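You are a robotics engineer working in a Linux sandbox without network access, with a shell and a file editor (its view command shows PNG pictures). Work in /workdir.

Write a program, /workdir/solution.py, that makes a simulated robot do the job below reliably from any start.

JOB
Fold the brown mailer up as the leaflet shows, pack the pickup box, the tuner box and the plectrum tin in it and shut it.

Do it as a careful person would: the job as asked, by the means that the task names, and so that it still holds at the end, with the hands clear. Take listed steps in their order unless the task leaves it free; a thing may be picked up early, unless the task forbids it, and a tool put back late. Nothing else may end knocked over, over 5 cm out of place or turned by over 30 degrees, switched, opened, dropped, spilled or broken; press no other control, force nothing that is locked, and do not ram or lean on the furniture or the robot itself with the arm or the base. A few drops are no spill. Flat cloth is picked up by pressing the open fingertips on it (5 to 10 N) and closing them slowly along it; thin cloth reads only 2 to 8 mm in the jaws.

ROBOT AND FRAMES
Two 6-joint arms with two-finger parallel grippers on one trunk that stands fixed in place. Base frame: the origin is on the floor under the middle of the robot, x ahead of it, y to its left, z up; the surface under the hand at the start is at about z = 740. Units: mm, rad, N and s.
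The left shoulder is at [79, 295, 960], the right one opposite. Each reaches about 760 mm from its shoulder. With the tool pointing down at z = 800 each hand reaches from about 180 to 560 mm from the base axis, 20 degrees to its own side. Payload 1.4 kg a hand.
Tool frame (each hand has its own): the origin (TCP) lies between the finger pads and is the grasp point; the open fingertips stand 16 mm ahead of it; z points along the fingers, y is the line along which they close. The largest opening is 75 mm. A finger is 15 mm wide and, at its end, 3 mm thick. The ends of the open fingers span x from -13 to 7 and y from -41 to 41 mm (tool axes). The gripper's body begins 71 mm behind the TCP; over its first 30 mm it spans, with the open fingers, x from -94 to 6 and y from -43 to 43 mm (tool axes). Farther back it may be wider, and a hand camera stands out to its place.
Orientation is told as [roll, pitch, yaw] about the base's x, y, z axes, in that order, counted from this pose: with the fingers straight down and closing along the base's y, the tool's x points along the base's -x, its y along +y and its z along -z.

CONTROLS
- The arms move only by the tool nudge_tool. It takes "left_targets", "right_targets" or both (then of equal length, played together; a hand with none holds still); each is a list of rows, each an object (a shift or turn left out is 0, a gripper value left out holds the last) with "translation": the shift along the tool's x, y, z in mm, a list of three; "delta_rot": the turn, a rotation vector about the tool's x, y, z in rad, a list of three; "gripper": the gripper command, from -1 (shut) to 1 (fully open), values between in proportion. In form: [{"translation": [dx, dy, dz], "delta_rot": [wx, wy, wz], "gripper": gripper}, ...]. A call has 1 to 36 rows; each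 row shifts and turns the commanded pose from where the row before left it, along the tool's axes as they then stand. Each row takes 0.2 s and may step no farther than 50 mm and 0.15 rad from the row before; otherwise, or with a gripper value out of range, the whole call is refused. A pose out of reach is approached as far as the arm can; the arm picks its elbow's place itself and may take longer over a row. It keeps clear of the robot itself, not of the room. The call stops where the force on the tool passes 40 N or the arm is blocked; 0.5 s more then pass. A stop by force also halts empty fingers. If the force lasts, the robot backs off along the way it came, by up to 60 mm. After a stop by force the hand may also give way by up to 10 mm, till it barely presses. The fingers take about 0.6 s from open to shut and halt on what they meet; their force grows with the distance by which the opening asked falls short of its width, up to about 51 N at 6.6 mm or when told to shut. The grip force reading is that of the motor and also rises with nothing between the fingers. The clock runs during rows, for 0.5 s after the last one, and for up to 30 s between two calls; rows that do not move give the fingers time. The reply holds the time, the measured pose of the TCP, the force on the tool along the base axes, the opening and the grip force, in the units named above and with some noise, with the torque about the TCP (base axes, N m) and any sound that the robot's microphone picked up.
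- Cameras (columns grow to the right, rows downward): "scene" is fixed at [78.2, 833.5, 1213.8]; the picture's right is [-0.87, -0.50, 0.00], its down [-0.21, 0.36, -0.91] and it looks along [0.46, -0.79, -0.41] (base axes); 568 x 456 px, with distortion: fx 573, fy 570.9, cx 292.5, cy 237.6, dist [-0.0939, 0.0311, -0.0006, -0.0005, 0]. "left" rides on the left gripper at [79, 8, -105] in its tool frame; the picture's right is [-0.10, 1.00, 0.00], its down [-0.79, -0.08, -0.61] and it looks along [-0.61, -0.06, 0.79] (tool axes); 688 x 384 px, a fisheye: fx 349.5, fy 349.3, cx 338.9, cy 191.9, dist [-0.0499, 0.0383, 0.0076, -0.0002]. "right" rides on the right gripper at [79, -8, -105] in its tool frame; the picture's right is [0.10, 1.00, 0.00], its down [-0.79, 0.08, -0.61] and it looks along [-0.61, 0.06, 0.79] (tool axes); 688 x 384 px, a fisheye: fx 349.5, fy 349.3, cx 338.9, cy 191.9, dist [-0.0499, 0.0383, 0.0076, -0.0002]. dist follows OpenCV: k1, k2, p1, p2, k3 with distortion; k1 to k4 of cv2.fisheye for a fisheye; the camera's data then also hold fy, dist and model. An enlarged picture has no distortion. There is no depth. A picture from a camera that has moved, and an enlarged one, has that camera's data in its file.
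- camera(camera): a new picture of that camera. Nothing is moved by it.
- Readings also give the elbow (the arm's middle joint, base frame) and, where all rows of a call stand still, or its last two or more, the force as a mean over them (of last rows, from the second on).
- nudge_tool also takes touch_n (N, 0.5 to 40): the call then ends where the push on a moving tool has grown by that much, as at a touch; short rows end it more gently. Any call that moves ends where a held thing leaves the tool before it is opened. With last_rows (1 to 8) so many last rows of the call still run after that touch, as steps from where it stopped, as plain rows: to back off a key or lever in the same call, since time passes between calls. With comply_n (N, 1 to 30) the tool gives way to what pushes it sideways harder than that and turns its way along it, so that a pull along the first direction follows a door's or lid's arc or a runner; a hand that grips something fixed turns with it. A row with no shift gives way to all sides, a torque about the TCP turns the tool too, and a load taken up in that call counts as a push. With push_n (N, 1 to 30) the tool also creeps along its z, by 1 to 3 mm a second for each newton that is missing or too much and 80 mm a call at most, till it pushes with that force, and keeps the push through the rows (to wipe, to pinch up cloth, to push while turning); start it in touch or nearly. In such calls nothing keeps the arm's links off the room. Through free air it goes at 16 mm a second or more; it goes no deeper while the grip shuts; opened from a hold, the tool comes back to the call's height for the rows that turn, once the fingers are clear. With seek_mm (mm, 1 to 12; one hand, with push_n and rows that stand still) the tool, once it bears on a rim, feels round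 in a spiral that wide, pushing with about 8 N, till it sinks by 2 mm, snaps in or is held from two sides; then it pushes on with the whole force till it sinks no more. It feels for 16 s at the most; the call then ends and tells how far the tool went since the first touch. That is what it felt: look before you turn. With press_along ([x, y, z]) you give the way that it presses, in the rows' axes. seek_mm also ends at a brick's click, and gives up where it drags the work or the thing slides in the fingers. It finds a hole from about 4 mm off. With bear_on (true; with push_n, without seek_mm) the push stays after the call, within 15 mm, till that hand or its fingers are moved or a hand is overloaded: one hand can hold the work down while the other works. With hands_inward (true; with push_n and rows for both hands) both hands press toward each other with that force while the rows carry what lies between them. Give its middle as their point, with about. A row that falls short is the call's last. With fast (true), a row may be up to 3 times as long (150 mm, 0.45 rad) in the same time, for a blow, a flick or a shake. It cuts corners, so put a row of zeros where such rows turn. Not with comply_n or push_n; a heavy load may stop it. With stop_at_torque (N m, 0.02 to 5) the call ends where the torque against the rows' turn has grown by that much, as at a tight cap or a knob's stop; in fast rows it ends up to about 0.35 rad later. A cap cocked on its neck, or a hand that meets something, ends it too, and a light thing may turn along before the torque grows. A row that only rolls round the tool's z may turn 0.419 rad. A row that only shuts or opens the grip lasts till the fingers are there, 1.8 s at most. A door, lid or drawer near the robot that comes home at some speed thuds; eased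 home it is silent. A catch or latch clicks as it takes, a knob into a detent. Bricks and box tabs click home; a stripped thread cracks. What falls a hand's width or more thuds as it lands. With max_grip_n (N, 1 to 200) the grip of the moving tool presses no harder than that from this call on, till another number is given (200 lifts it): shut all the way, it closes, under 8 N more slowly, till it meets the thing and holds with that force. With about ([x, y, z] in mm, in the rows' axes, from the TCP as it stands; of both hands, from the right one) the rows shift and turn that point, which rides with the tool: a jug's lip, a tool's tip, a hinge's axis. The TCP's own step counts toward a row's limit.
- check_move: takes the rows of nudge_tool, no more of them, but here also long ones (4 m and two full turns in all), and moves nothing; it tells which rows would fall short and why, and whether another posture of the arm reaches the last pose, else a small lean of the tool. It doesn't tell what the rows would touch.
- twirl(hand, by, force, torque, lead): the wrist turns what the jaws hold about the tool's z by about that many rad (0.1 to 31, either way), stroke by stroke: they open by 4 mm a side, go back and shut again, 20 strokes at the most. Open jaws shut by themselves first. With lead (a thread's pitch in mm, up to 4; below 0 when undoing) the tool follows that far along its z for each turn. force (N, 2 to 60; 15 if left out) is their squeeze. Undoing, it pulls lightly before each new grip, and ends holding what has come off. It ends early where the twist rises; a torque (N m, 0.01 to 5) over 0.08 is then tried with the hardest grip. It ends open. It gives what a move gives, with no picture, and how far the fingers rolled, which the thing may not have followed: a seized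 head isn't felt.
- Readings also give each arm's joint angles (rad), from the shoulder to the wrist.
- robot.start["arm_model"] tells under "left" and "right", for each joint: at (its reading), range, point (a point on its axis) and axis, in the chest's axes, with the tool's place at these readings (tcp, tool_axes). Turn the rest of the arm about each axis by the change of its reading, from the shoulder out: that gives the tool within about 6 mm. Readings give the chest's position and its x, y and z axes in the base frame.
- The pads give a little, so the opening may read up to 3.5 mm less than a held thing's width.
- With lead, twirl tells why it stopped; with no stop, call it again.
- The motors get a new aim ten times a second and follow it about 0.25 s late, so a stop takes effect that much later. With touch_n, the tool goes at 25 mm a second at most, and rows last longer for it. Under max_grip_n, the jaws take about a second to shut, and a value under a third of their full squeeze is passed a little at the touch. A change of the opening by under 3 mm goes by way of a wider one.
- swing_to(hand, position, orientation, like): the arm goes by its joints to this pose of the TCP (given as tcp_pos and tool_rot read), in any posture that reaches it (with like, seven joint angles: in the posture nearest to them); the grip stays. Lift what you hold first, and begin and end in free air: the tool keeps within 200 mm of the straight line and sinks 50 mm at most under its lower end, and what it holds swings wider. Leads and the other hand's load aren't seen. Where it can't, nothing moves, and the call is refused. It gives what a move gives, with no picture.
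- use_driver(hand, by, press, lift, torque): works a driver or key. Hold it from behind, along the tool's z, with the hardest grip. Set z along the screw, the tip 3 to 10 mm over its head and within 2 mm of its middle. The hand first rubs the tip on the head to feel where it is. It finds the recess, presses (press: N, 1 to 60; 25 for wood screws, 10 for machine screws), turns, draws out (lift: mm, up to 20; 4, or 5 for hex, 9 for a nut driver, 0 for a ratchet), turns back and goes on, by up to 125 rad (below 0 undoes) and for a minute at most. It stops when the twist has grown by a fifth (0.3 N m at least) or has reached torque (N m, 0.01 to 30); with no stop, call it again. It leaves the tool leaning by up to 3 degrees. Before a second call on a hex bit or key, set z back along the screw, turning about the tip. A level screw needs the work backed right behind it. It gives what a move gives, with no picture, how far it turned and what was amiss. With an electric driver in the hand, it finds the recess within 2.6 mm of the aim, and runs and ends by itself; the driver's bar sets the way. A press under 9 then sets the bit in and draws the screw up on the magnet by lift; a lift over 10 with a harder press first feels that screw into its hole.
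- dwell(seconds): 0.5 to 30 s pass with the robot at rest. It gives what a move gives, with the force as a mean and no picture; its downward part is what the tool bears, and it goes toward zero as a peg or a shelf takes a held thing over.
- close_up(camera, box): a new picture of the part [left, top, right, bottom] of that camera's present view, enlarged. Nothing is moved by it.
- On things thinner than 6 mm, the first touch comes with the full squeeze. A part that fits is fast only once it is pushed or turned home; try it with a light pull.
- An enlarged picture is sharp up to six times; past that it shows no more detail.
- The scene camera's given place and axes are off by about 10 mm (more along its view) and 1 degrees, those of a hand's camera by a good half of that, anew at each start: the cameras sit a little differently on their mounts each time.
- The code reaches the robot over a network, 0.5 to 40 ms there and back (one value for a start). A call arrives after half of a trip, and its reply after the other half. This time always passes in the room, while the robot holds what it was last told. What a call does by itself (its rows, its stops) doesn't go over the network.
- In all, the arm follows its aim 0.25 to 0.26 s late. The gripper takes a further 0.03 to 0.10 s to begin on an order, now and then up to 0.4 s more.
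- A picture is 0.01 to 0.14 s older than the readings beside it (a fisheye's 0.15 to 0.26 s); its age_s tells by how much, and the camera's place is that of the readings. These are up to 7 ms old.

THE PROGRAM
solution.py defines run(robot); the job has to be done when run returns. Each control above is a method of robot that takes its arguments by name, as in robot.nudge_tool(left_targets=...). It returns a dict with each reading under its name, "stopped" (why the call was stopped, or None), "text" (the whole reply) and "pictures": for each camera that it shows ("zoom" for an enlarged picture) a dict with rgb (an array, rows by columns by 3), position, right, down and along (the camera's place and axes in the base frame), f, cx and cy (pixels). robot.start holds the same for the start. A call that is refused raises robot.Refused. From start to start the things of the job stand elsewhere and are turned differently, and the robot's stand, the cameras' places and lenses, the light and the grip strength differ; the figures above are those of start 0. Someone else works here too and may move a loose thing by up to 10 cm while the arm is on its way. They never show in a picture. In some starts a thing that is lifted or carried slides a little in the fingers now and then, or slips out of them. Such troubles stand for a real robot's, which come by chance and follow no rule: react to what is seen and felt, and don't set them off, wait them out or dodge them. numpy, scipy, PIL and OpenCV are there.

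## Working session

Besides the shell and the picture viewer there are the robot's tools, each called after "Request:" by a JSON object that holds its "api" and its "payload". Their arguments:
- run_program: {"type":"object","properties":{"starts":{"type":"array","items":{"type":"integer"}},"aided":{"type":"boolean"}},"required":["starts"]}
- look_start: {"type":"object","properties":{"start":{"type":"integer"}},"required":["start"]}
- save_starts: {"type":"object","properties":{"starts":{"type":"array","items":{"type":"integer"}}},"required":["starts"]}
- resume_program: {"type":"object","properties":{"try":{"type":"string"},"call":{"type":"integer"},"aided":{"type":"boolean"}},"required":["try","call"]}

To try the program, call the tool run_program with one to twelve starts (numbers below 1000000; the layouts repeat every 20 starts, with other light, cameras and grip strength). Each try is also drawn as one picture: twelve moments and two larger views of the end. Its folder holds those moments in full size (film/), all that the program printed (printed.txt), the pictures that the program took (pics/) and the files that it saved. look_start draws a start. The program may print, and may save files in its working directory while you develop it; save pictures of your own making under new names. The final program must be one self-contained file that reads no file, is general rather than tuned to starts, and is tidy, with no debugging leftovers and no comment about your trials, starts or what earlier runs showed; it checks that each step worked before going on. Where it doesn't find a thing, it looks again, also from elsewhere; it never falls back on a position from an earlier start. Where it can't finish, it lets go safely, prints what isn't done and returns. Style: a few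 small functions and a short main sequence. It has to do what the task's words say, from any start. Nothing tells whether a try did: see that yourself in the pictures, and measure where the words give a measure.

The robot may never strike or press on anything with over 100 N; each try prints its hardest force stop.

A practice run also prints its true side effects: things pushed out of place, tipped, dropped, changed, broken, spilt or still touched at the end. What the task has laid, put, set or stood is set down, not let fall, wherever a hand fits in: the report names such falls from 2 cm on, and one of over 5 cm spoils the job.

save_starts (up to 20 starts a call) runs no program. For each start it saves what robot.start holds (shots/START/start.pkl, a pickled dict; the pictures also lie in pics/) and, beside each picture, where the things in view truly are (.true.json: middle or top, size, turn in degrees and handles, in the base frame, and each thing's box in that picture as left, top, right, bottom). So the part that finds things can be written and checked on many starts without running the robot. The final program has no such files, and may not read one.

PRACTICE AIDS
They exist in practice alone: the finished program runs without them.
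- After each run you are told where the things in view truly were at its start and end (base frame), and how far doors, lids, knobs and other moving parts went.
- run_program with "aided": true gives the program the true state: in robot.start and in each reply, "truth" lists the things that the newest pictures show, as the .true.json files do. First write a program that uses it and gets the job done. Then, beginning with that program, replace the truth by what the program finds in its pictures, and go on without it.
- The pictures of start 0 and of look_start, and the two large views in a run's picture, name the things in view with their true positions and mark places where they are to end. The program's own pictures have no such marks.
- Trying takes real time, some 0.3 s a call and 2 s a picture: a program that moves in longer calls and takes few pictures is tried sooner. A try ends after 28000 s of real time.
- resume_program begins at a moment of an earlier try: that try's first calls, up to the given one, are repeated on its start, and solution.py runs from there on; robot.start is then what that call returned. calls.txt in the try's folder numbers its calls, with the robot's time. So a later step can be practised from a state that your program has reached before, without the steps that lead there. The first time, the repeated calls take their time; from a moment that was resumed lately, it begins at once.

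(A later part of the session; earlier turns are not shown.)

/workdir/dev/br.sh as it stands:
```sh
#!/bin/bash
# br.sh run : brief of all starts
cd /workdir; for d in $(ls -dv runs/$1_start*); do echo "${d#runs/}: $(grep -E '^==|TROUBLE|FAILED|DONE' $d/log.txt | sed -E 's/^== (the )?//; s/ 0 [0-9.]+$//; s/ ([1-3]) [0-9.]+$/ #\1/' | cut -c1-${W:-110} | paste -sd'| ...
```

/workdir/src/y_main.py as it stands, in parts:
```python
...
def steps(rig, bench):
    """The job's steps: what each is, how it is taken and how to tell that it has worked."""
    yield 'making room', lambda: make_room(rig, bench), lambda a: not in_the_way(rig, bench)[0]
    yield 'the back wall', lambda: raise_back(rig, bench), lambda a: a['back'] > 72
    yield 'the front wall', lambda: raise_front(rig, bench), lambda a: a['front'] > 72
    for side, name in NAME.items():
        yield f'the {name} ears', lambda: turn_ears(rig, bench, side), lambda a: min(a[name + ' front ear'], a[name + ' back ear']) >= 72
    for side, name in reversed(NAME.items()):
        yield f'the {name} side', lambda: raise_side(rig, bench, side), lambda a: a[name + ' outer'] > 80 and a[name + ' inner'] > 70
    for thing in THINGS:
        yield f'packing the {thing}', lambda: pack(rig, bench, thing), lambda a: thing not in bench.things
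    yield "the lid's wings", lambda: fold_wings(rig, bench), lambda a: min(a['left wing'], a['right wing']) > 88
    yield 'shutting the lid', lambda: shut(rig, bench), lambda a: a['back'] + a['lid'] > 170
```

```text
truly, at the end (base frame, mm): brown mailer middle [307.0, 58.0, 742.0], turned -90.0 degrees; pickup box middle [563.0, 291.0, 749.0], turned -32.0 degrees; brown mailer inside top [311.0, 58.0, 743.0], turned -90.0 degrees; tuner box middle [554.0, -149.0, 748.0], turned 0.0 degrees; plectrum tin middle [472.0, -229.0, 748.0], turned -157.0 degrees; brown mailer left inner wall middle [307.0, 254.0, 742.0], turned to -0.0 degrees (shut 90.0, open 0.0); brown mailer left wall top middle [307.0, 217.0, 742.0], turned to -0.0 degrees (shut 90.0, open 0.0); brown mailer right wall top middle [307.0, -102.0, 742.0], turned to -0.0 degrees (shut 90.0, open 0.0); brown mailer right inner wall middle [307.0, -139.0, 742.0], turned to -0.0 degrees (shut 90.0, open 0.0); brown mailer left outer wall middle [307.0, 180.0, 742.0], turned to 0.0 degrees (shut 90.0, open 0.0); brown mailer right outer wall middle [307.0, -65.0, 742.0], turned to 0.1 degrees (shut 90.0, open 0.0); brown mailer right front ear middle [223.0, -50.0, 747.0], turned to 1.0 degrees (shut 90.0, open 0.0); brown mailer left front ear middle [223.0, 165.0, 747.0], turned to -0.0 degrees (shut 90.0, open 0.0); brown mailer left back ear middle [391.0, 165.0, 742.0], turned to 0.2 degrees (shut 90.0, open 0.0); brown mailer right back ear middle [391.0, -50.0, 742.0], turned to 1.2 degrees (shut 90.0, open 0.0); brown mailer front wall middle [222.0, 58.0, 747.0], turned to 9.2 degrees (shut 90.0, open 0.0)
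truly, parts that move: brown mailer right wall top turns from 90 (shut) to 0 (open) degrees: -0 at the start, -0 to -0 on the way, -0 at the end; brown mailer right inner wall turns from 90 (shut) to 0 (open) degrees: -0 at the start, -0 to -0 on the way, -0 at the end; brown mailer right outer wall turns from 90 (shut) to 0 (open) degrees: -0 at the start, -0 to 2.2 on the way, 0.1 at the end; brown mailer left outer wall turns from 90 (shut) to 0 (open) degrees: -0 at the start, -0 to 0.4 on the way, 0 at the end; brown mailer left wall top turns from 90 (shut) to 0 (open) degrees: -0 at the start, -0 to -0 on the way, -0 at the end; brown mailer left back ear turns from 90 (shut) to 0 (open) degrees: 0 at the start, 0 to 0.2 on the way, 0.2 at the end; brown mailer left front ear turns from 90 (shut) to 0 (open) degrees: -0 at the start, -0 to -0 on the way, -0 at the end; brown mailer right back ear turns from 90 (shut) to 0 (open) degrees: 0 at the start, 0 to 1.3 on the way, 1.2 at the end

start 12: the program ran to its end; ended at 623 s after 233 calls; force stops 0; side effects: none; picture: runs/081_start12/film.png
truly, at the start (base frame, mm): brown mailer middle [317.0, -33.0, 741.0], turned -92.0 degrees; pickup box middle [497.0, 174.0, 749.0], turned -105.0 degrees; brown mailer inside top [321.0, -33.0, 743.0], turned -92.0 degrees; tuner box middle [376.0, -358.0, 748.0], turned -161.0 degrees; plectrum tin middle [565.0, -305.0, 748.0], turned -151.0 degrees; brown mailer left front ear middle [237.0, 78.0, 741.0], turned to -0.0 degrees (shut 90.0, open 0.0); brown mailer left outer wall middle [321.0, 89.0, 741.0], turned to -0.0 degrees (shut 90.0, open 0.0); brown mailer front wall middle [231.0, -30.0, 741.0], turned to 0.0 degrees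 (shut 90.0, open 0.0); brown mailer left wall top middle [323.0, 127.0, 741.0], turned to -0.0 degrees (shut 90.0, open 0.0); brown mailer left inner wall middle [324.0, 163.0, 741.0], turned to -0.0 degrees (shut 90.0, open 0.0); brown mailer left back ear middle [405.0, 71.0, 741.0], turned to 0.0 degrees (shut 90.0, open 0.0); brown mailer back wall middle [402.0, -37.0, 741.0], turned to -0.0 degrees (shut 90.0, open 0.0); brown mailer right front ear middle [228.0, -137.0, 741.0], turned to -0.0 degrees (shut 90.0, open 0.0); brown mailer right inner wall middle [309.0, -229.0, 741.0], turned to -0.0 degrees (shut 90.0, open 0.0); brown mailer right wall top middle [310.0, -193.0, 741.0], turned to -0.0 degrees (shut 90.0, open 0.0); brown mailer right outer wall middle [312.0, -156.0, 741.0], turned to -0.0 degrees (shut 90.0, open 0.0)
truly, at the end (base frame, mm): brown mailer middle [374.0, -16.0, 741.0], turned -99.0 degrees; pickup box middle [500.0, 208.0, 749.0], turned -179.0 degrees; brown mailer inside top [378.0, -16.0, 743.0], turned -99.0 degrees; tuner box middle [376.0, -358.0, 748.0], turned -161.0 degrees; plectrum tin middle [565.0, -305.0, 748.0], turned -151.0 degrees; brown mailer right wall top middle [353.0, -149.0, 795.0], turned to 39.0 degrees (shut 90.0, open 0.0); brown mailer right inner wall middle [357.0, -119.0, 812.0], turned to 68.8 degrees (shut 90.0, open 0.0); brown mailer left front ear middle [354.0, 78.0, 777.0], turned to 77.8 degrees (shut 90.0, open 0.0); brown mailer right outer wall middle [356.0, -126.0, 767.0], turned to 47.0 degrees (shut 90.0, open 0.0); brown mailer right front ear middle [327.0, -94.0, 777.0], turned to 91.2 degrees (shut 90.0, open 0.0); brown mailer right lid wing middle [461.0, -132.0, 846.0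], turned to 10.7 degrees (shut 90.0, open 0.0); brown mailer right back ear middle [407.0, -111.0, 781.0], turned to 80.8 degrees (shut 90.0, open 0.0); brown mailer left wall top middle [399.0, 142.0, 742.0], turned to 0.1 degrees (shut 90.0, open 0.0); brown mailer left outer wall middle [393.0, 105.0, 742.0], turned to 0.0 degrees (shut 90.0, open 0.0); brown mailer left inner wall middle [405.0, 178.0, 742.0], turned to 0.0 degrees (shut 90.0, open 0.0); brown mailer left back ear middle [435.0, 63.0, 781.0], turned to 85.2 degrees (shut 90.0, open 0.0)
truly, parts that move: brown mailer left front ear turns from 90 (shut) to 0 (open) degrees: -0 at the start, -3.9 to 159.8 on the way, 77.8 at the end; brown mailer left outer wall turns from 90 (shut) to 0 (open) degrees: -0 at the start, -0 to 3 on the way, 0 at the end; brown mailer front wall turns from 90 (shut) to 0 (open) degrees: 0 at the start, 0 to 136.7 on the way, 81.5 at the end; brown mailer left wall top turns from 90 (shut) to 0 (open) degrees: -0 at the start, -0 to 0.1 on the way, 0.1 at the end; brown mailer left inner wall turns from 90 (shut) to 0 (open) degrees: -0 at the start, -0 to 0.1 on the way, 0 at the end; brown mailer left back ear turns from 90 (shut) to 0 (open) degrees: 0 at the start, -7.6 to 143.1 on the way, 85.2 at the end; brown mailer back wall turns from 90 (shut) to 0 (open) degrees: -0 at the start, -0.1 to 138.7 on the way, 60.9 at the end; brown mailer right front ear turns from 90 (shut) to 0 (open) degrees: -0 at the start, -3.9 to 159.6 on the way, 91.2 at the end

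start 13: the program ran to its end; ended at 160 s after 106 calls; force stops 0; side effects: none; picture: runs/081_start13/film.png
truly, at the start (base frame, mm): brown mailer middle [351.0, -18.0, 741.0], turned -121.0 degrees; pickup box middle [529.0, 73.0, 749.0], turned -16.0 degrees; brown mailer inside top [354.0, -20.0, 743.0], turned -121.0 degrees; tuner box middle [397.0, -294.0, 748.0], turned -138.0 degrees; plectrum tin middle [505.0, -309.0, 748.0], turned 53.0 degrees; yellow plug middle [323.0, -595.0, 745.0], turned -90.0 degrees; brown mailer left front ear middle [333.0, 117.0, 741.0], turned to -0.0 degrees (shut 90.0, open 0.0); red plug middle [333.0, -535.0, 747.0], turned -90.0 degrees; yellow power lead middle [234.0, -625.0, 743.0]; brown mailer front wall middle [278.0, 25.0, 741.0], turned to 0.0 degrees (shut 90.0, open 0.0); red patch lead middle [234.0, -505.0, 743.0]; brown mailer left outer wall middle [413.0, 87.0, 741.0], turned to -0.0 degrees (shut 90.0, open 0.0); yellow plug middle [323.0, -655.0, 745.0], turned -90.0 degrees; red plug middle [333.0, -475.0, 747.0], turned -90.0 degrees; brown mailer left wall top middle [432.0, 120.0, 741.0], turned to -0.0 degrees (shut 90.0, open 0.0); brown mailer left inner wall middle [451.0, 151.0, 741.0], turned to -0.0 degrees (shut 90.0, open 0.0)
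truly, at the end (base frame, mm): brown mailer middle [347.0, -18.0, 742.0], turned -121.0 degrees; pickup box middle [544.0, 138.0, 749.0], turned 90.0 degrees; brown mailer inside top [351.0, -20.0, 743.0], turned -121.0 degrees; tuner box middle [589.0, -360.0, 748.0], turned 178.0 degrees; plectrum tin middle [505.0, -309.0, 748.0], turned 53.0 degrees; brown mailer right inner wall middle [247.0, -187.0, 742.0], turned to -0.0 degrees (shut 90.0, open 0.0); brown mailer right wall top middle [266.0, -156.0, 742.0], turned to -0.0 degrees (shut 90.0, open 0.0); brown mailer left front ear middle [330.0, 117.0, 742.0], turned to 0.0 degrees (shut 90.0, open 0.0); brown mailer right outer wall middle [285.0, -124.0, 742.0], turned to 0.0 degrees (shut 90.0, open 0.0); brown mailer right back ear middle [365.0, -154.0, 742.0], turned to 0.0 degrees (shut 90.0, open 0.0); brown mailer left outer wall middle [410.0, 87.0, 742.0], turned to -0.0 degrees (shut 90.0, open 0.0); brown mailer front wall middle [274.0, 25.0, 742.0], turned to 0.0 degrees (shut 90.0, open 0.0); brown mailer left wall top middle [429.0, 119.0, 742.0], turned to 0.0 degrees (shut 90.0, open 0.0); brown mailer right lid wing middle [441.0, -192.0, 742.0], turned to 0.0 degrees (shut 90.0, open 0.0); brown mailer right front ear middle [220.0, -68.0, 742.0], turned to 0.0 degrees (shut 90.0, open 0.0); brown mailer left inner wall middle [448.0, 151.0, 742.0], turned to 0.0 degrees (shut 90.0, open 0.0)
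truly, parts that move: brown mailer left front ear turns from 90 (shut) to 0 (open) degrees: -0 at the start, -0 to -0 on the way, 0 at the end; brown mailer front wall turns from 90 (shut) to 0 (open) degrees: 0 at the start, 0 to 0 on the way, 0 at the end; brown mailer left outer wall turns from 90 (shut) to 0 (open) degrees: -0 at the start, -0 to -0 on the way, -0 at the end; brown mailer left wall top turns from 90 (shut) to 0 (open) degrees: -0 at the start, -0 to -0 on the way, 0 at the end; brown mailer left inner wall turns from 90 (shut) to 0 (open) degrees: -0 at the start, -0 to -0 on the way, 0 at the end; brown mailer right inner wall turns from 90 (shut) to 0 (open) degrees: -0 at the start, -0 to -0 on the way, -0 at the end; brown mailer right wall top turns from 90 (shut) to 0 (open) degrees: -0 at the start, -0 to -0 on the way, -0 at the end; brown mailer right back ear turns from 90 (shut) to 0 (open) degrees: 0 at the start, 0 to 0 on the way, 0 at the end

start 14: the program ran to its end; ended at 607 s after 225 calls; force stops 0; side effects: none; picture: runs/081_start14/film.png
truly, at the start (base frame, mm): brown mailer middle [406.0, -94.0, 741.0], turned -76.0 degrees; pickup box middle [557.0, 149.0, 749.0], turned 29.0 degrees; brown mailer inside top [410.0, -93.0, 743.0], turned -76.0 degrees; tuner box middle [555.0, -321.0, 748.0], turned 82.0 degrees; plectrum tin middle [648.0, -288.0, 748.0], turned -26.0 degrees; brown mailer left front ear middle [298.0, -10.0, 741.0], turned to -0.0 degrees (shut 90.0, open 0.0); brown mailer left wall top middle [367.0, 61.0, 741.0], turned to -0.0 degrees (shut 90.0, open 0.0); brown mailer left outer wall middle [376.0, 25.0, 741.0], turned to -0.0 degrees (shut 90.0, open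 0.0); brown mailer left inner wall middle [358.0, 97.0, 741.0], turned to -0.0 degrees (shut 90.0, open 0.0); brown mailer front wall middle [323.0, -114.0, 741.0], turned to 0.0 degrees (shut 90.0, open 0.0); brown mailer left back ear middle [461.0, 31.0, 741.0], turned to 0.0 degrees (shut 90.0, open 0.0); brown mailer right front ear middle [351.0, -219.0, 741.0], turned to -0.0 degrees (shut 90.0, open 0.0); brown mailer right outer wall middle [436.0, -212.0, 741.0], turned to -0.0 degrees (shut 90.0, open 0.0); brown mailer right wall top middle [445.0, -249.0, 741.0], turned to -0.0 degrees (shut 90.0, open 0.0); brown mailer back wall middle [489.0, -73.0, 741.0], turned to -0.0 degrees (shut 90.0, open 0.0); brown mailer right inner wall middle [454.0, -284.0, 741.0], turned to -0.0 degrees (shut 90.0, open 0.0)
truly, at the end (base frame, mm): brown mailer middle [366.0, -36.0, 741.0], turned -98.0 degrees; pickup box middle [567.0, 180.0, 749.0], turned -1.0 degrees; brown mailer inside top [370.0, -37.0, 743.0], turned -98.0 degrees; tuner box middle [555.0, -321.0, 748.0], turned 82.0 degrees; plectrum tin middle [648.0, -288.0, 748.0], turned -26.0 degrees; brown mailer right wall top middle [349.0, -168.0, 797.0], turned to 40.1 degrees (shut 90.0, open 0.0); brown mailer right inner wall middle [353.0, -137.0, 812.0], turned to 69.3 degrees (shut 90.0, open 0.0); brown mailer left front ear middle [344.0, 53.0, 777.0], turned to 88.7 degrees (shut 90.0, open 0.0); brown mailer right front ear middle [322.0, -115.0, 777.0], turned to 93.0 degrees (shut 90.0, open 0.0); brown mailer right outer wall middle [352.0, -146.0, 767.0], turned to 49.2 degrees (shut 90.0, open 0.0); brown mailer right lid wing middle [458.0, -151.0, 845.0], turned to 0.2 degrees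 (shut 90.0, open 0.0); brown mailer right back ear middle [401.0, -128.0, 781.0], turned to 85.9 degrees (shut 90.0, open 0.0); brown mailer left wall top middle [387.0, 122.0, 742.0], turned to 0.0 degrees (shut 90.0, open 0.0); brown mailer left inner wall middle [392.0, 159.0, 742.0], turned to 0.0 degrees (shut 90.0, open 0.0); brown mailer left outer wall middle [382.0, 85.0, 742.0], turned to 0.0 degrees (shut 90.0, open 0.0); brown mailer left back ear middle [424.0, 45.0, 781.0], turned to 82.7 degrees (shut 90.0, open 0.0)
truly, parts that move: brown mailer left front ear turns from 90 (shut) to 0 (open) degrees: -0 at the start, -4.1 to 159.4 on the way, 88.7 at the end; brown mailer left wall top turns from 90 (shut) to 0 (open) degrees: -0 at the start, -0 to -0 on the way, 0 at the end; brown mailer left outer wall turns from 90 (shut) to 0 (open) degrees: -0 at the start, -0 to 1.7 on the way, 0 at the end; brown mailer left inner wall turns from 90 (shut) to 0 (open) degrees: -0 at the start, -0 to -0 on the way, 0 at the end; brown mailer front wall turns from 90 (shut) to 0 (open) degrees: 0 at the start, 0 to 136.8 on the way, 81.3 at the end; brown mailer left back ear turns from 90 (shut) to 0 (open) degrees: 0 at the start, -7.5 to 139.2 on the way, 82.7 at the end; brown mailer right front ear turns from 90 (shut) to 0 (open) degrees: -0 at the start, -4.1 to 155.5 on the way, 93 at the end; brown mailer right outer wall turns from 90 (shut) to 0 (open) degrees: -0 at the start, -0 to 90.4 on the way, 49.2 at the end

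start 17: the program ran to its end; ended at 939 s after 383 calls; force stops 0; side effects: none; picture: runs/081_start17/film.png
truly, at the start (base frame, mm): brown mailer middle [281.0, 31.0, 741.0], turned -97.0 degrees; pickup box middle [490.0, 221.0, 749.0], turned -110.0 degrees; brown mailer inside top [285.0, 31.0, 743.0], turned -97.0 degrees; tuner box middle [310.0, -313.0, 748.0], turned 168.0 degrees; plectrum tin middle [494.0, -205.0, 748.0], turned 118.0 degrees; brown mailer left outer wall middle [297.0, 153.0, 741.0], turned to -0.0 degrees (shut 90.0, open 0.0); brown mailer left wall top middle [302.0, 190.0, 741.0], turned to -0.0 degrees (shut 90.0, open 0.0); brown mailer left back ear middle [379.0, 127.0, 741.0], turned to 0.0 degrees (shut 90.0, open 0.0); brown mailer left inner wall middle [306.0, 226.0, 741.0], turned to -0.0 degrees (shut 90.0, open 0.0); brown mailer left front ear middle [212.0, 149.0, 741.0], turned to -0.0 degrees (shut 90.0, open 0.0); brown mailer back wall middle [366.0, 20.0, 741.0], turned to -0.0 degrees (shut 90.0, open 0.0); brown mailer front wall middle [197.0, 42.0, 741.0], turned to 0.0 degrees (shut 90.0, open 0.0); brown mailer left lid wing middle [462.0, 111.0, 741.0], turned to 0.0 degrees (shut 90.0, open 0.0); brown mailer right inner wall middle [256.0, -164.0, 741.0], turned to -0.0 degrees (shut 90.0, open 0.0); brown mailer right wall top middle [261.0, -127.0, 741.0], turned to -0.0 degrees (shut 90.0, open 0.0); brown mailer lid middle [450.0, 9.0, 741.0], turned to -0.0 degrees (shut 90.0, open 0.0)
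truly, at the end (base frame, mm): brown mailer middle [403.0, 35.0, 741.0], turned -90.0 degrees; brown mailer right wall top middle [403.0, -51.0, 809.0], turned to 91.1 degrees (shut 90.0, open 0.0); brown mailer left wall top middle [402.0, 120.0, 809.0], turned to 94.2 degrees (shut 90.0, open 0.0); brown mailer left front ear middle [373.0, 120.0, 774.0], turned to 89.4 degrees (shut 90.0, open 0.0); brown mailer right outer wall middle [403.0, -54.0, 776.0], turned to 89.6 degrees (shut 90.0, open 0.0); brown mailer right inner wall middle [403.0, -47.0, 776.0], turned to 88.3 degrees (shut 90.0, open 0.0); brown mailer left outer wall middle [402.0, 123.0, 776.0], turned to 89.6 degrees (shut 90.0, open 0.0); brown mailer right lid wing middle [407.0, -37.0, 783.0], turned to 103.1 degrees (shut 90.0, open 0.0); brown mailer left inner wall middle [402.0, 116.0, 776.0], turned to 85.1 degrees (shut 90.0, open 0.0); brown mailer left lid wing middle [407.0, 106.0, 783.0], turned to 103.1 degrees (shut 90.0, open 0.0); brown mailer lid middle [405.0, 35.0, 807.0], turned to 93.5 degrees (shut 90.0, open 0.0); brown mailer front wall middle [351.0, 34.0, 775.0], turned to 89.0 degrees (shut 90.0, open 0.0); brown mailer tuck flap middle [355.0, 34.0, 774.0], turned to 85.9 degrees (shut 90.0, open 0.0); brown mailer back wall middle [455.0, 35.0, 776.0], turned to 89.1 degrees (shut 90.0, open 0.0); red plug middle [333.0, -375.0, 747.0], turned -90.0 degrees; teal t-shirt middle [321.0, 501.0, 784.0]
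truly, parts that move: brown mailer left outer wall turns from 90 (shut) to 0 (open) degrees: -0 at the start, -0 to 90.4 on the way, 89.6 at the end; brown mailer left wall top turns from 90 (shut) to 0 (open) degrees: -0 at the start, -0 to 94.4 on the way, 94.2 at the end; brown mailer left back ear turns from 90 (shut) to 0 (open) degrees: 0 at the start, -20.2 to 143.8 on the way, 89.4 at the end; brown mailer left inner wall turns from 90 (shut) to 0 (open) degrees: -0 at the start, -0 to 91.7 on the way, 85.1 at the end; brown mailer left front ear turns from 90 (shut) to 0 (open) degrees: -0 at the start, -5.8 to 153.5 on the way, 89.4 at the end; brown mailer back wall turns from 90 (shut) to 0 (open) degrees: -0 at the start, -0.1 to 143.8 on the way, 89.1 at the end; brown mailer front wall turns from 90 (shut) to 0 (open) degrees: 0 at the start, 0 to 137.8 on the way, 89 at the end; brown mailer left lid wing turns from 90 (shut) to 0 (open) degrees: 0 at the start, -0.8 to 172 on the way, 103.1 at the end
```

```bash
cd /workdir; W=90 dev/br.sh 081 | sed 's/packing the //g'
```

```text
081_start1: making room|back wall|front wall|left ears|right ears|right side|left side|pickup box|tuner box|plectrum tin|lid's wings|shutting the lid|shutting the lid #1|FAILED shutting the lid 1007.7
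081_start3: making room|back wall|front wall|left ears|right ears|right side|right side #1|FAILED the right side 669.6
081_start5: making room|back wall|front wall|left ears|right ears|right ears #1|right side|left side|pickup box|tuner box|plectrum tin|lid's wings|shutting the lid|shutting the lid #1|FAILED shutting the lid 1045.5
081_start7: making room|back wall|front wall|left ears|right ears|right side|left side|pickup box|tuner box|plectrum tin|TROUBLE the plectrum tin could not be taken up|plectrum tin #1|TROUBLE the plectrum tin could not be taken up|FAILED plectrum tin 908.6
081_start9: making room|back wall|front wall|left ears|right ears|right side|right side #1|TROUBLE stopped in row 13 (right hand): the arm was blocked; the commanded pose is now the|FAILED the right side 660.9
081_start11: making room|back wall|TROUBLE stopped in row 8 (right hand): the force on the tool passed its limit at 44 N (the|back wall #1|TROUBLE stopped in row 20 (left hand): the force on the tool passed its limit at 40 N (the|FAILED the back wall 230.8
081_start12: making room|back wall|front wall|left ears|right ears|right side|right side #1|TROUBLE stopped in row 13 (right hand): the arm was blocked; the commanded pose is now the|FAILED the right side 622.8
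081_start13: making room|back wall|TROUBLE stopped in row 8 (left hand): the arm was blocked (hand on something outside); the|back wall #1|TROUBLE stopped in row 8 (left hand): the arm was blocked (hand on something outside); the|FAILED the back wall 159.6
081_start14: making room|back wall|front wall|left ears|right ears|right side|right side #1|TROUBLE stopped in row 13 (right hand): the arm was blocked; the commanded pose is now the|FAILED the right side 606.5
081_start17: making room|back wall|front wall|left ears|right ears|right side|left side|pickup box|tuner box|plectrum tin|lid's wings|shutting the lid|DONE 938.7
```

```bash
cd /workdir; ls src dev; wc -l src/*
```

```text
dev:
__pycache__
benches.pkl
br.sh
clear.py
devlib.py
dry.py
e1.py
e10.py
e11.py
e12.py
e13.py
e14.py
e15.py
e16.py
e17.py
e18.py
e19.py
e2.py
e20.py
e21.py
e22.py
e23.py
e24.py
e25.py
e26.py
e27.py
e28.py
e3.py
e4.py
e5.py
e6.py
e7.py
e8.py
e9.py
ed.py
fake.py
kin.py
last.sh
lay.pkl
lay.py
lib0.py
load.py
looks.py
mk.sh
off.py
pics.py
py
rec.py
sheet.py
t1.py
t2.py
t3.py
t4.py
t5.py
t6.py
thingset.pkl
vis.py

src:
a_geometry.py
b_arms.py
c_model.py
c_views.py
d_blank.py
e_fold.py
f_things.py
g_lid.py
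h_handling.py
y_main.py
  107 src/a_geometry.py
  210 src/b_arms.py
   37 src/c_model.py
   74 src/c_views.py
  156 src/d_blank.py
  263 src/e_fold.py
   98 src/f_things.py
  112 src/g_lid.py
  232 src/h_handling.py
  152 src/y_main.py
 1441 total
```

```bash
cd /workdir; cat src/a_geometry* src/b_arms*
```

```text
"""Fold a roll-end mailer, pack three things in it and shut it.

Lengths are in mm and angles in degrees, but for the joints (rad).
Box axes: u toward the lid, v to the left, w up, from the table under the middle of the floor.
"""
import re

import cv2
import numpy as np
from scipy.ndimage import distance_transform_edt
from scipy.optimize import least_squares
from scipy.spatial.transform import Rotation

TABLE = 740.0
LEFT, RIGHT = 1, -1
NAME = {LEFT: 'left', RIGHT: 'right'}
TIP, PALM = np.array([0, 0, 16.0]), np.array([5, 0, -65.0])


class Failed(Exception):
    """A step could not be done."""


# ---------------------------------------------------------------- geometry

def vec(*values):
    return np.array(values, float)


def unit(v):
    return np.asarray(v, float) / np.linalg.norm(v)


def rotation(rotvec):
    return cv2.Rodrigues(np.asarray(rotvec, float))[0]


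def rotvec(R):
    return Rotation.from_matrix(R).as_rotvec()


def turn(axis, degrees):
    return rotation(unit(axis) * np.radians(degrees))


def frame(R=np.eye(3), p=(0, 0, 0)):
    T = np.eye(4)
    T[:3, :3], T[:3, 3] = R, p
    return T


def offset(x):
    """The small move with shift x[:3] and rotation vector x[3:]."""
    return frame(rotation(x[3:6]), x[:3])


def hinge(point, axis, degrees):
    R = turn(axis, degrees)
    return frame(R, point - R @ point)


def apply(T, points):
    return np.asarray(points, float) @ T[:3, :3].T + T[:3, 3]


def inverse(T):
    return frame(T[:3, :3].T, -T[:3, :3].T @ T[:3, 3])


def on_table(x, y, yaw):
    return frame(turn((0, 0, 1), yaw), (x, y, TABLE))


def pointing(fingers, camera):
    """Tool axes with the fingers along the first direction and the camera toward the second."""
    z = unit(fingers)
    x = unit(camera - z * np.dot(camera, z))
    return np.stack([x, np.cross(z, x), z], 1)


def tool(place, R, point=TIP):
    """The tool pose that brings a point of the tool to a place."""
    return frame(R, place - R @ point)


def backed(pose, distance):
    return pose @ frame(p=(0, 0, -distance))


def blend(A, B, share):
    R = A[:3, :3] @ rotation(share * rotvec(A[:3, :3].T @ B[:3, :3]))
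    return frame(R, A[:3, 3] + share * (B[:3, 3] - A[:3, 3]))


def gap(A, B):
    """Distance and angle (rad) between two poses."""
    return np.linalg.norm(A[:3, 3] - B[:3, 3]), np.linalg.norm(rotvec(A[:3, :3].T @ B[:3, :3]))


def cos(degrees):
    return np.cos(np.radians(degrees))


def sin(degrees):
    return np.sin(np.radians(degrees))


# ---------------------------------------------------------------- arms

def hand_shape(opening):
    """Points on the two fingers, the gripper's body and its camera, in the tool's axes."""
    slices = ((16, -8, 2), (0, -20, 6.5), (-20, -35, 12), (-40, -55, 19), (-58, -97, 24))
    finger = vec(*[(x, opening / 2 + y, z) for z, back, thick in slices for x in (4, back / 2, back) for y in (0, thick)])
    body = vec(*[(x, y, z) for x in (4, -46, -97) for y in (-43, 0, 43) for z in (-71, -90)])
    return finger, finger * (1, -1, 1), body, vec((100, 25, -105), (100, -25, -105), (-76, 0, -200))


class Arm:
    """One arm: its model, its errors (joint offsets, base, camera mount) and its present aim."""
    JOINTS = [0, 1, 3, 4, 5, 6]
    STIFFNESS = vec(80, 80, 80, 10, 10, 10) * 1000
    SPREAD = np.r_[[.012] * 3, [.04] * 3, [10] * 3, [.005] * 3, [5] * 3, [.009] * 3]

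    def __init__(self, side, start):
        self.side, self.name = side, NAME[side]
        model, chest = start['arm_model'][self.name], vec(*start['chest position'])
        self.at, limits, points, axes = (np.array(model[k])[self.JOINTS] for k in ('at', 'range', 'point', 'axis'))
        self.range = (limits + [.045, -.045]).T
        self.range[0, 2] = .45
        self.points, self.axes = points + chest, axes / np.linalg.norm(axes, axis=1)[:, None]
        self.home = frame(Rotation.from_matrix(np.array(model['tool_axes']).T).as_matrix(), model['tcp'] + chest)
        self.errors = np.zeros(18)
        self.read(start)
        self.opening = self.width
        self.relax()

    def relax(self):
        self.aim, self.sent, self.push = self.joints, np.r_[self.joints, self.opening], np.zeros(3)
        self.bearing, self.contact = False, TIP

    def chain(self, joints):
        """The tool pose as the robot reckons it, and the joints' points and axes."""
        R, t, points, axes = np.eye(3), np.zeros(3), [], []
        for point, axis, angle in zip(self.points, self.axes, joints - self.at):
            points.append(R @ point + t)
            axes.append(R @ axis)
            R = R @ rotation(axis * angle)
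            t = points[-1] - R @ point
        return frame(R, t) @ self.home, np.array(points), np.array(axes)

    def solve(self, T, joints, limits=(-np.inf, np.inf)):
        """The joint angles near the given ones for a reckoned pose, and the miss that is left."""
        for _ in range(40):
            now, points, axes = self.chain(joints)
            miss = np.r_[T[:3, 3] - now[:3, 3], 150 * rotvec(T[:3, :3] @ now[:3, :3].T)]
            J = np.vstack([np.cross(axes, now[:3, 3] - points).T, 150 * axes.T])
            wanted = joints + 1e-6 * np.sign(J.T @ miss)
            J *= np.clip(wanted, *limits) == wanted
            step = np.linalg.solve(J.T @ J + (4 + np.linalg.norm(miss) * 20) * np.eye(6), J.T @ miss)
            if abs(step).max() < 3e-5:
                break
            joints = np.clip(joints + step * min(1, .4 / abs(step).max()), *limits)
        return joints, np.linalg.norm(miss)

    def base(self, errors):
        shoulder = frame(p=self.points[0])
        return shoulder @ offset(errors[6:12]) @ inverse(shoulder)

    def true_pose(self, joints, errors=None):
        errors = self.errors if errors is None else errors
        return self.base(errors) @ self.chain(joints + errors[:6])[0]

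    def true_camera(self, joints, given, errors=None):
        errors = self.errors if errors is None else errors
        mount = frame(p=(79, 0, -105))
        in_tool = mount @ offset(errors[12:]) @ inverse(mount) @ inverse(self.chain(joints)[0]) @ given
        return self.true_pose(joints, errors) @ in_tool

    def joints_for(self, T, near=None):
        near = self.aim if near is None else near
        joints, miss = self.solve(inverse(self.base(self.errors)) @ T, near + self.errors[:6], self.range + self.errors[:6])
        return joints - self.errors[:6], miss

    def reaches(self, *poses):
        joints = self.at
        for T in poses:
            joints, miss = self.joints_for(T, joints)
            if miss > 1:
                return False
        return True

    def read(self, reply):
        R = Rotation.from_euler('xyz', reply[self.name + '_tool_rot']).as_matrix() * [-1, 1, -1]
        rough = np.array(reply[self.name + '_joint angles'])[self.JOINTS]
        self.joints = self.solve(frame(R, reply[self.name + '_tcp_pos']), rough)[0]
        self.width = reply[self.name + '_grip_width']
        self.force = vec(*reply[self.name + '_ft_force'])

    @property
    def pose(self):
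        return self.true_pose(self.joints)

    @property
    def goal(self):
        return self.true_pose(self.aim)

    def leg(self, waypoint):
        """Pose, force and opening before and after a waypoint."""
        before = [self.goal, self.push, self.opening]
        after = list(before)
        for part in waypoint if isinstance(waypoint, tuple) else (waypoint,):
            after[2 - np.ndim(part)] = part
        return before, after

    def head_for(self, T, push, opening):
        """Aim at a true pose; gives the joints and the opening to ask for, so that the fingertips push with a force there."""
        self.aim, miss = self.joints_for(T)
        if miss > 2: far(self.name, T[:3, 3], miss, self.aim)
        if miss > 30 and not S.get('fake'):
            raise Failed(f'the {self.name} hand cannot reach {T[:3, 3].round()}')
        self.push, self.opening = push, opening
        pose, points, axes = self.chain(self.aim)
        give = np.cross(axes, apply(pose, self.contact) - points) @ push / self.STIFFNESS
        return np.r_[np.clip(self.aim + give, *self.range), opening]

    def row(self, target):
        step = inverse(self.chain(self.sent[:6])[0]) @ self.chain(target[:6])[0]
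        self.sent = target
        return {'translation': step[:3, 3].tolist(), 'delta_rot': rotvec(step[:3, :3]).tolist(),
                'gripper': float(np.clip(target[6] / 37.5 - 1, -1, 1))}


class Rig:
    """Both arms and the cameras, in true coordinates."""

    def __init__(self, robot):
        self.robot = robot
        self.arms = {side: Arm(side, robot.start) for side in NAME}
        self.reply, self.clicks = robot.start, 0

    def __getitem__(self, side):
        return self.arms[side]

    def take(self, reply):
        self.reply = reply
        self.clicks += 'click' in reply['text']
        for arm in self.arms.values():
            arm.read(reply)

    def move(self, paths, step=40, rest=0, free=False, **options):
        """Play paths {side: [waypoint, ...]} together.

        A waypoint is a pose, an opening, a force to push with, or a tuple of these; what it leaves out stays.
        """
        plan = []
        for k in range(max(map(len, paths.values()))):
            legs = {self[side]: self[side].leg(path[k] if k < len(path) else ()) for side, path in paths.items()}
            count = max(self.steps(a[0], b[0], step, np.linalg.norm(a[1] - b[1]) * 2) for a, b in legs.values())
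            for share in np.arange(1, count + 1) / count:
                plan.append({arm: arm.head_for(blend(a[0], b[0], share), *(x + share * (y - x) for x, y in zip(a[1:], b[1:])))
                             for arm, (a, b) in legs.items()})
        done = self.play(plan + plan[-1:] * (rest + free), **options)
        for side in paths if free else ():
            self[side].sent = np.r_[self[side].joints, self[side].opening]
        return done

    def play(self, plan, **options):
        """Send a plan, a list of {arm: joints and opening}; False if a pose was out of reach."""
        for arm in plan[0]:
            arm.bearing = options.get('bear_on', False)
        loose = [arm for arm in self.arms.values() if not arm.bearing]
        pressing = {arm: arm.sent for arm in loose if arm.push.any()}
        while plan:
            plan = self.in_rows(plan)
            rows = {arm.name + '_targets': [arm.row(entry[arm]) for entry in plan[:36]] for arm in plan[0]}
            self.take(self.robot.nudge_tool(**rows, **options))
            stop = self.reply['stopped']
            if stop and 'left the tool' in stop:
                for arm in loose:
                    arm.sent = np.r_[arm.joints, arm.opening]
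                first = {**pressing, **{arm: arm.sent for arm in plan[0]}}
                plan = self.in_rows([first], 12) + [{**first, **entry} for entry in plan[int(re.search(r'row (\d+)', stop)[1]):] or plan[-1:]]
            elif stop:
                for arm in self.arms.values():
                    arm.relax()
                raise Failed(stop)
            elif 'out of reach' in self.reply['text']:
                for arm in plan[0]:
                    arm.relax()
                if S.get('strict'): raise Failed('out of reach')
                return False
            else:
                plan = plan[36:]
        return True

    def in_rows(self, plan, step=44):
        """The plan with no step longer than a row may be."""
        rows = [{arm: arm.sent for arm in plan[0]}]
        for entry in plan:
            before = rows[-1]
            count = max(self.steps(arm.chain(before[arm][:6])[0], arm.chain(entry[arm][:6])[0], step) for arm in entry)
            rows += [{arm: before[arm] + (entry[arm] - before[arm]) * k / count for arm in entry} for k in range(1, count + 1)]
        return rows[1:]

    @staticmethod
    def steps(A, B, step, more=0):
        distance, angle = gap(A, B)
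        return max(1, int(np.ceil(max((distance + more) / step, angle * 320 / min(step * 2.5, max(step, 40))))))

    def go(self, side, *path, **options):
        return self.move({side: path}, **options)

    def look(self, side):
        """A picture from a hand's camera."""
        return View(self.robot.camera(camera=NAME[side])['pictures'][NAME[side]], self[side])
```

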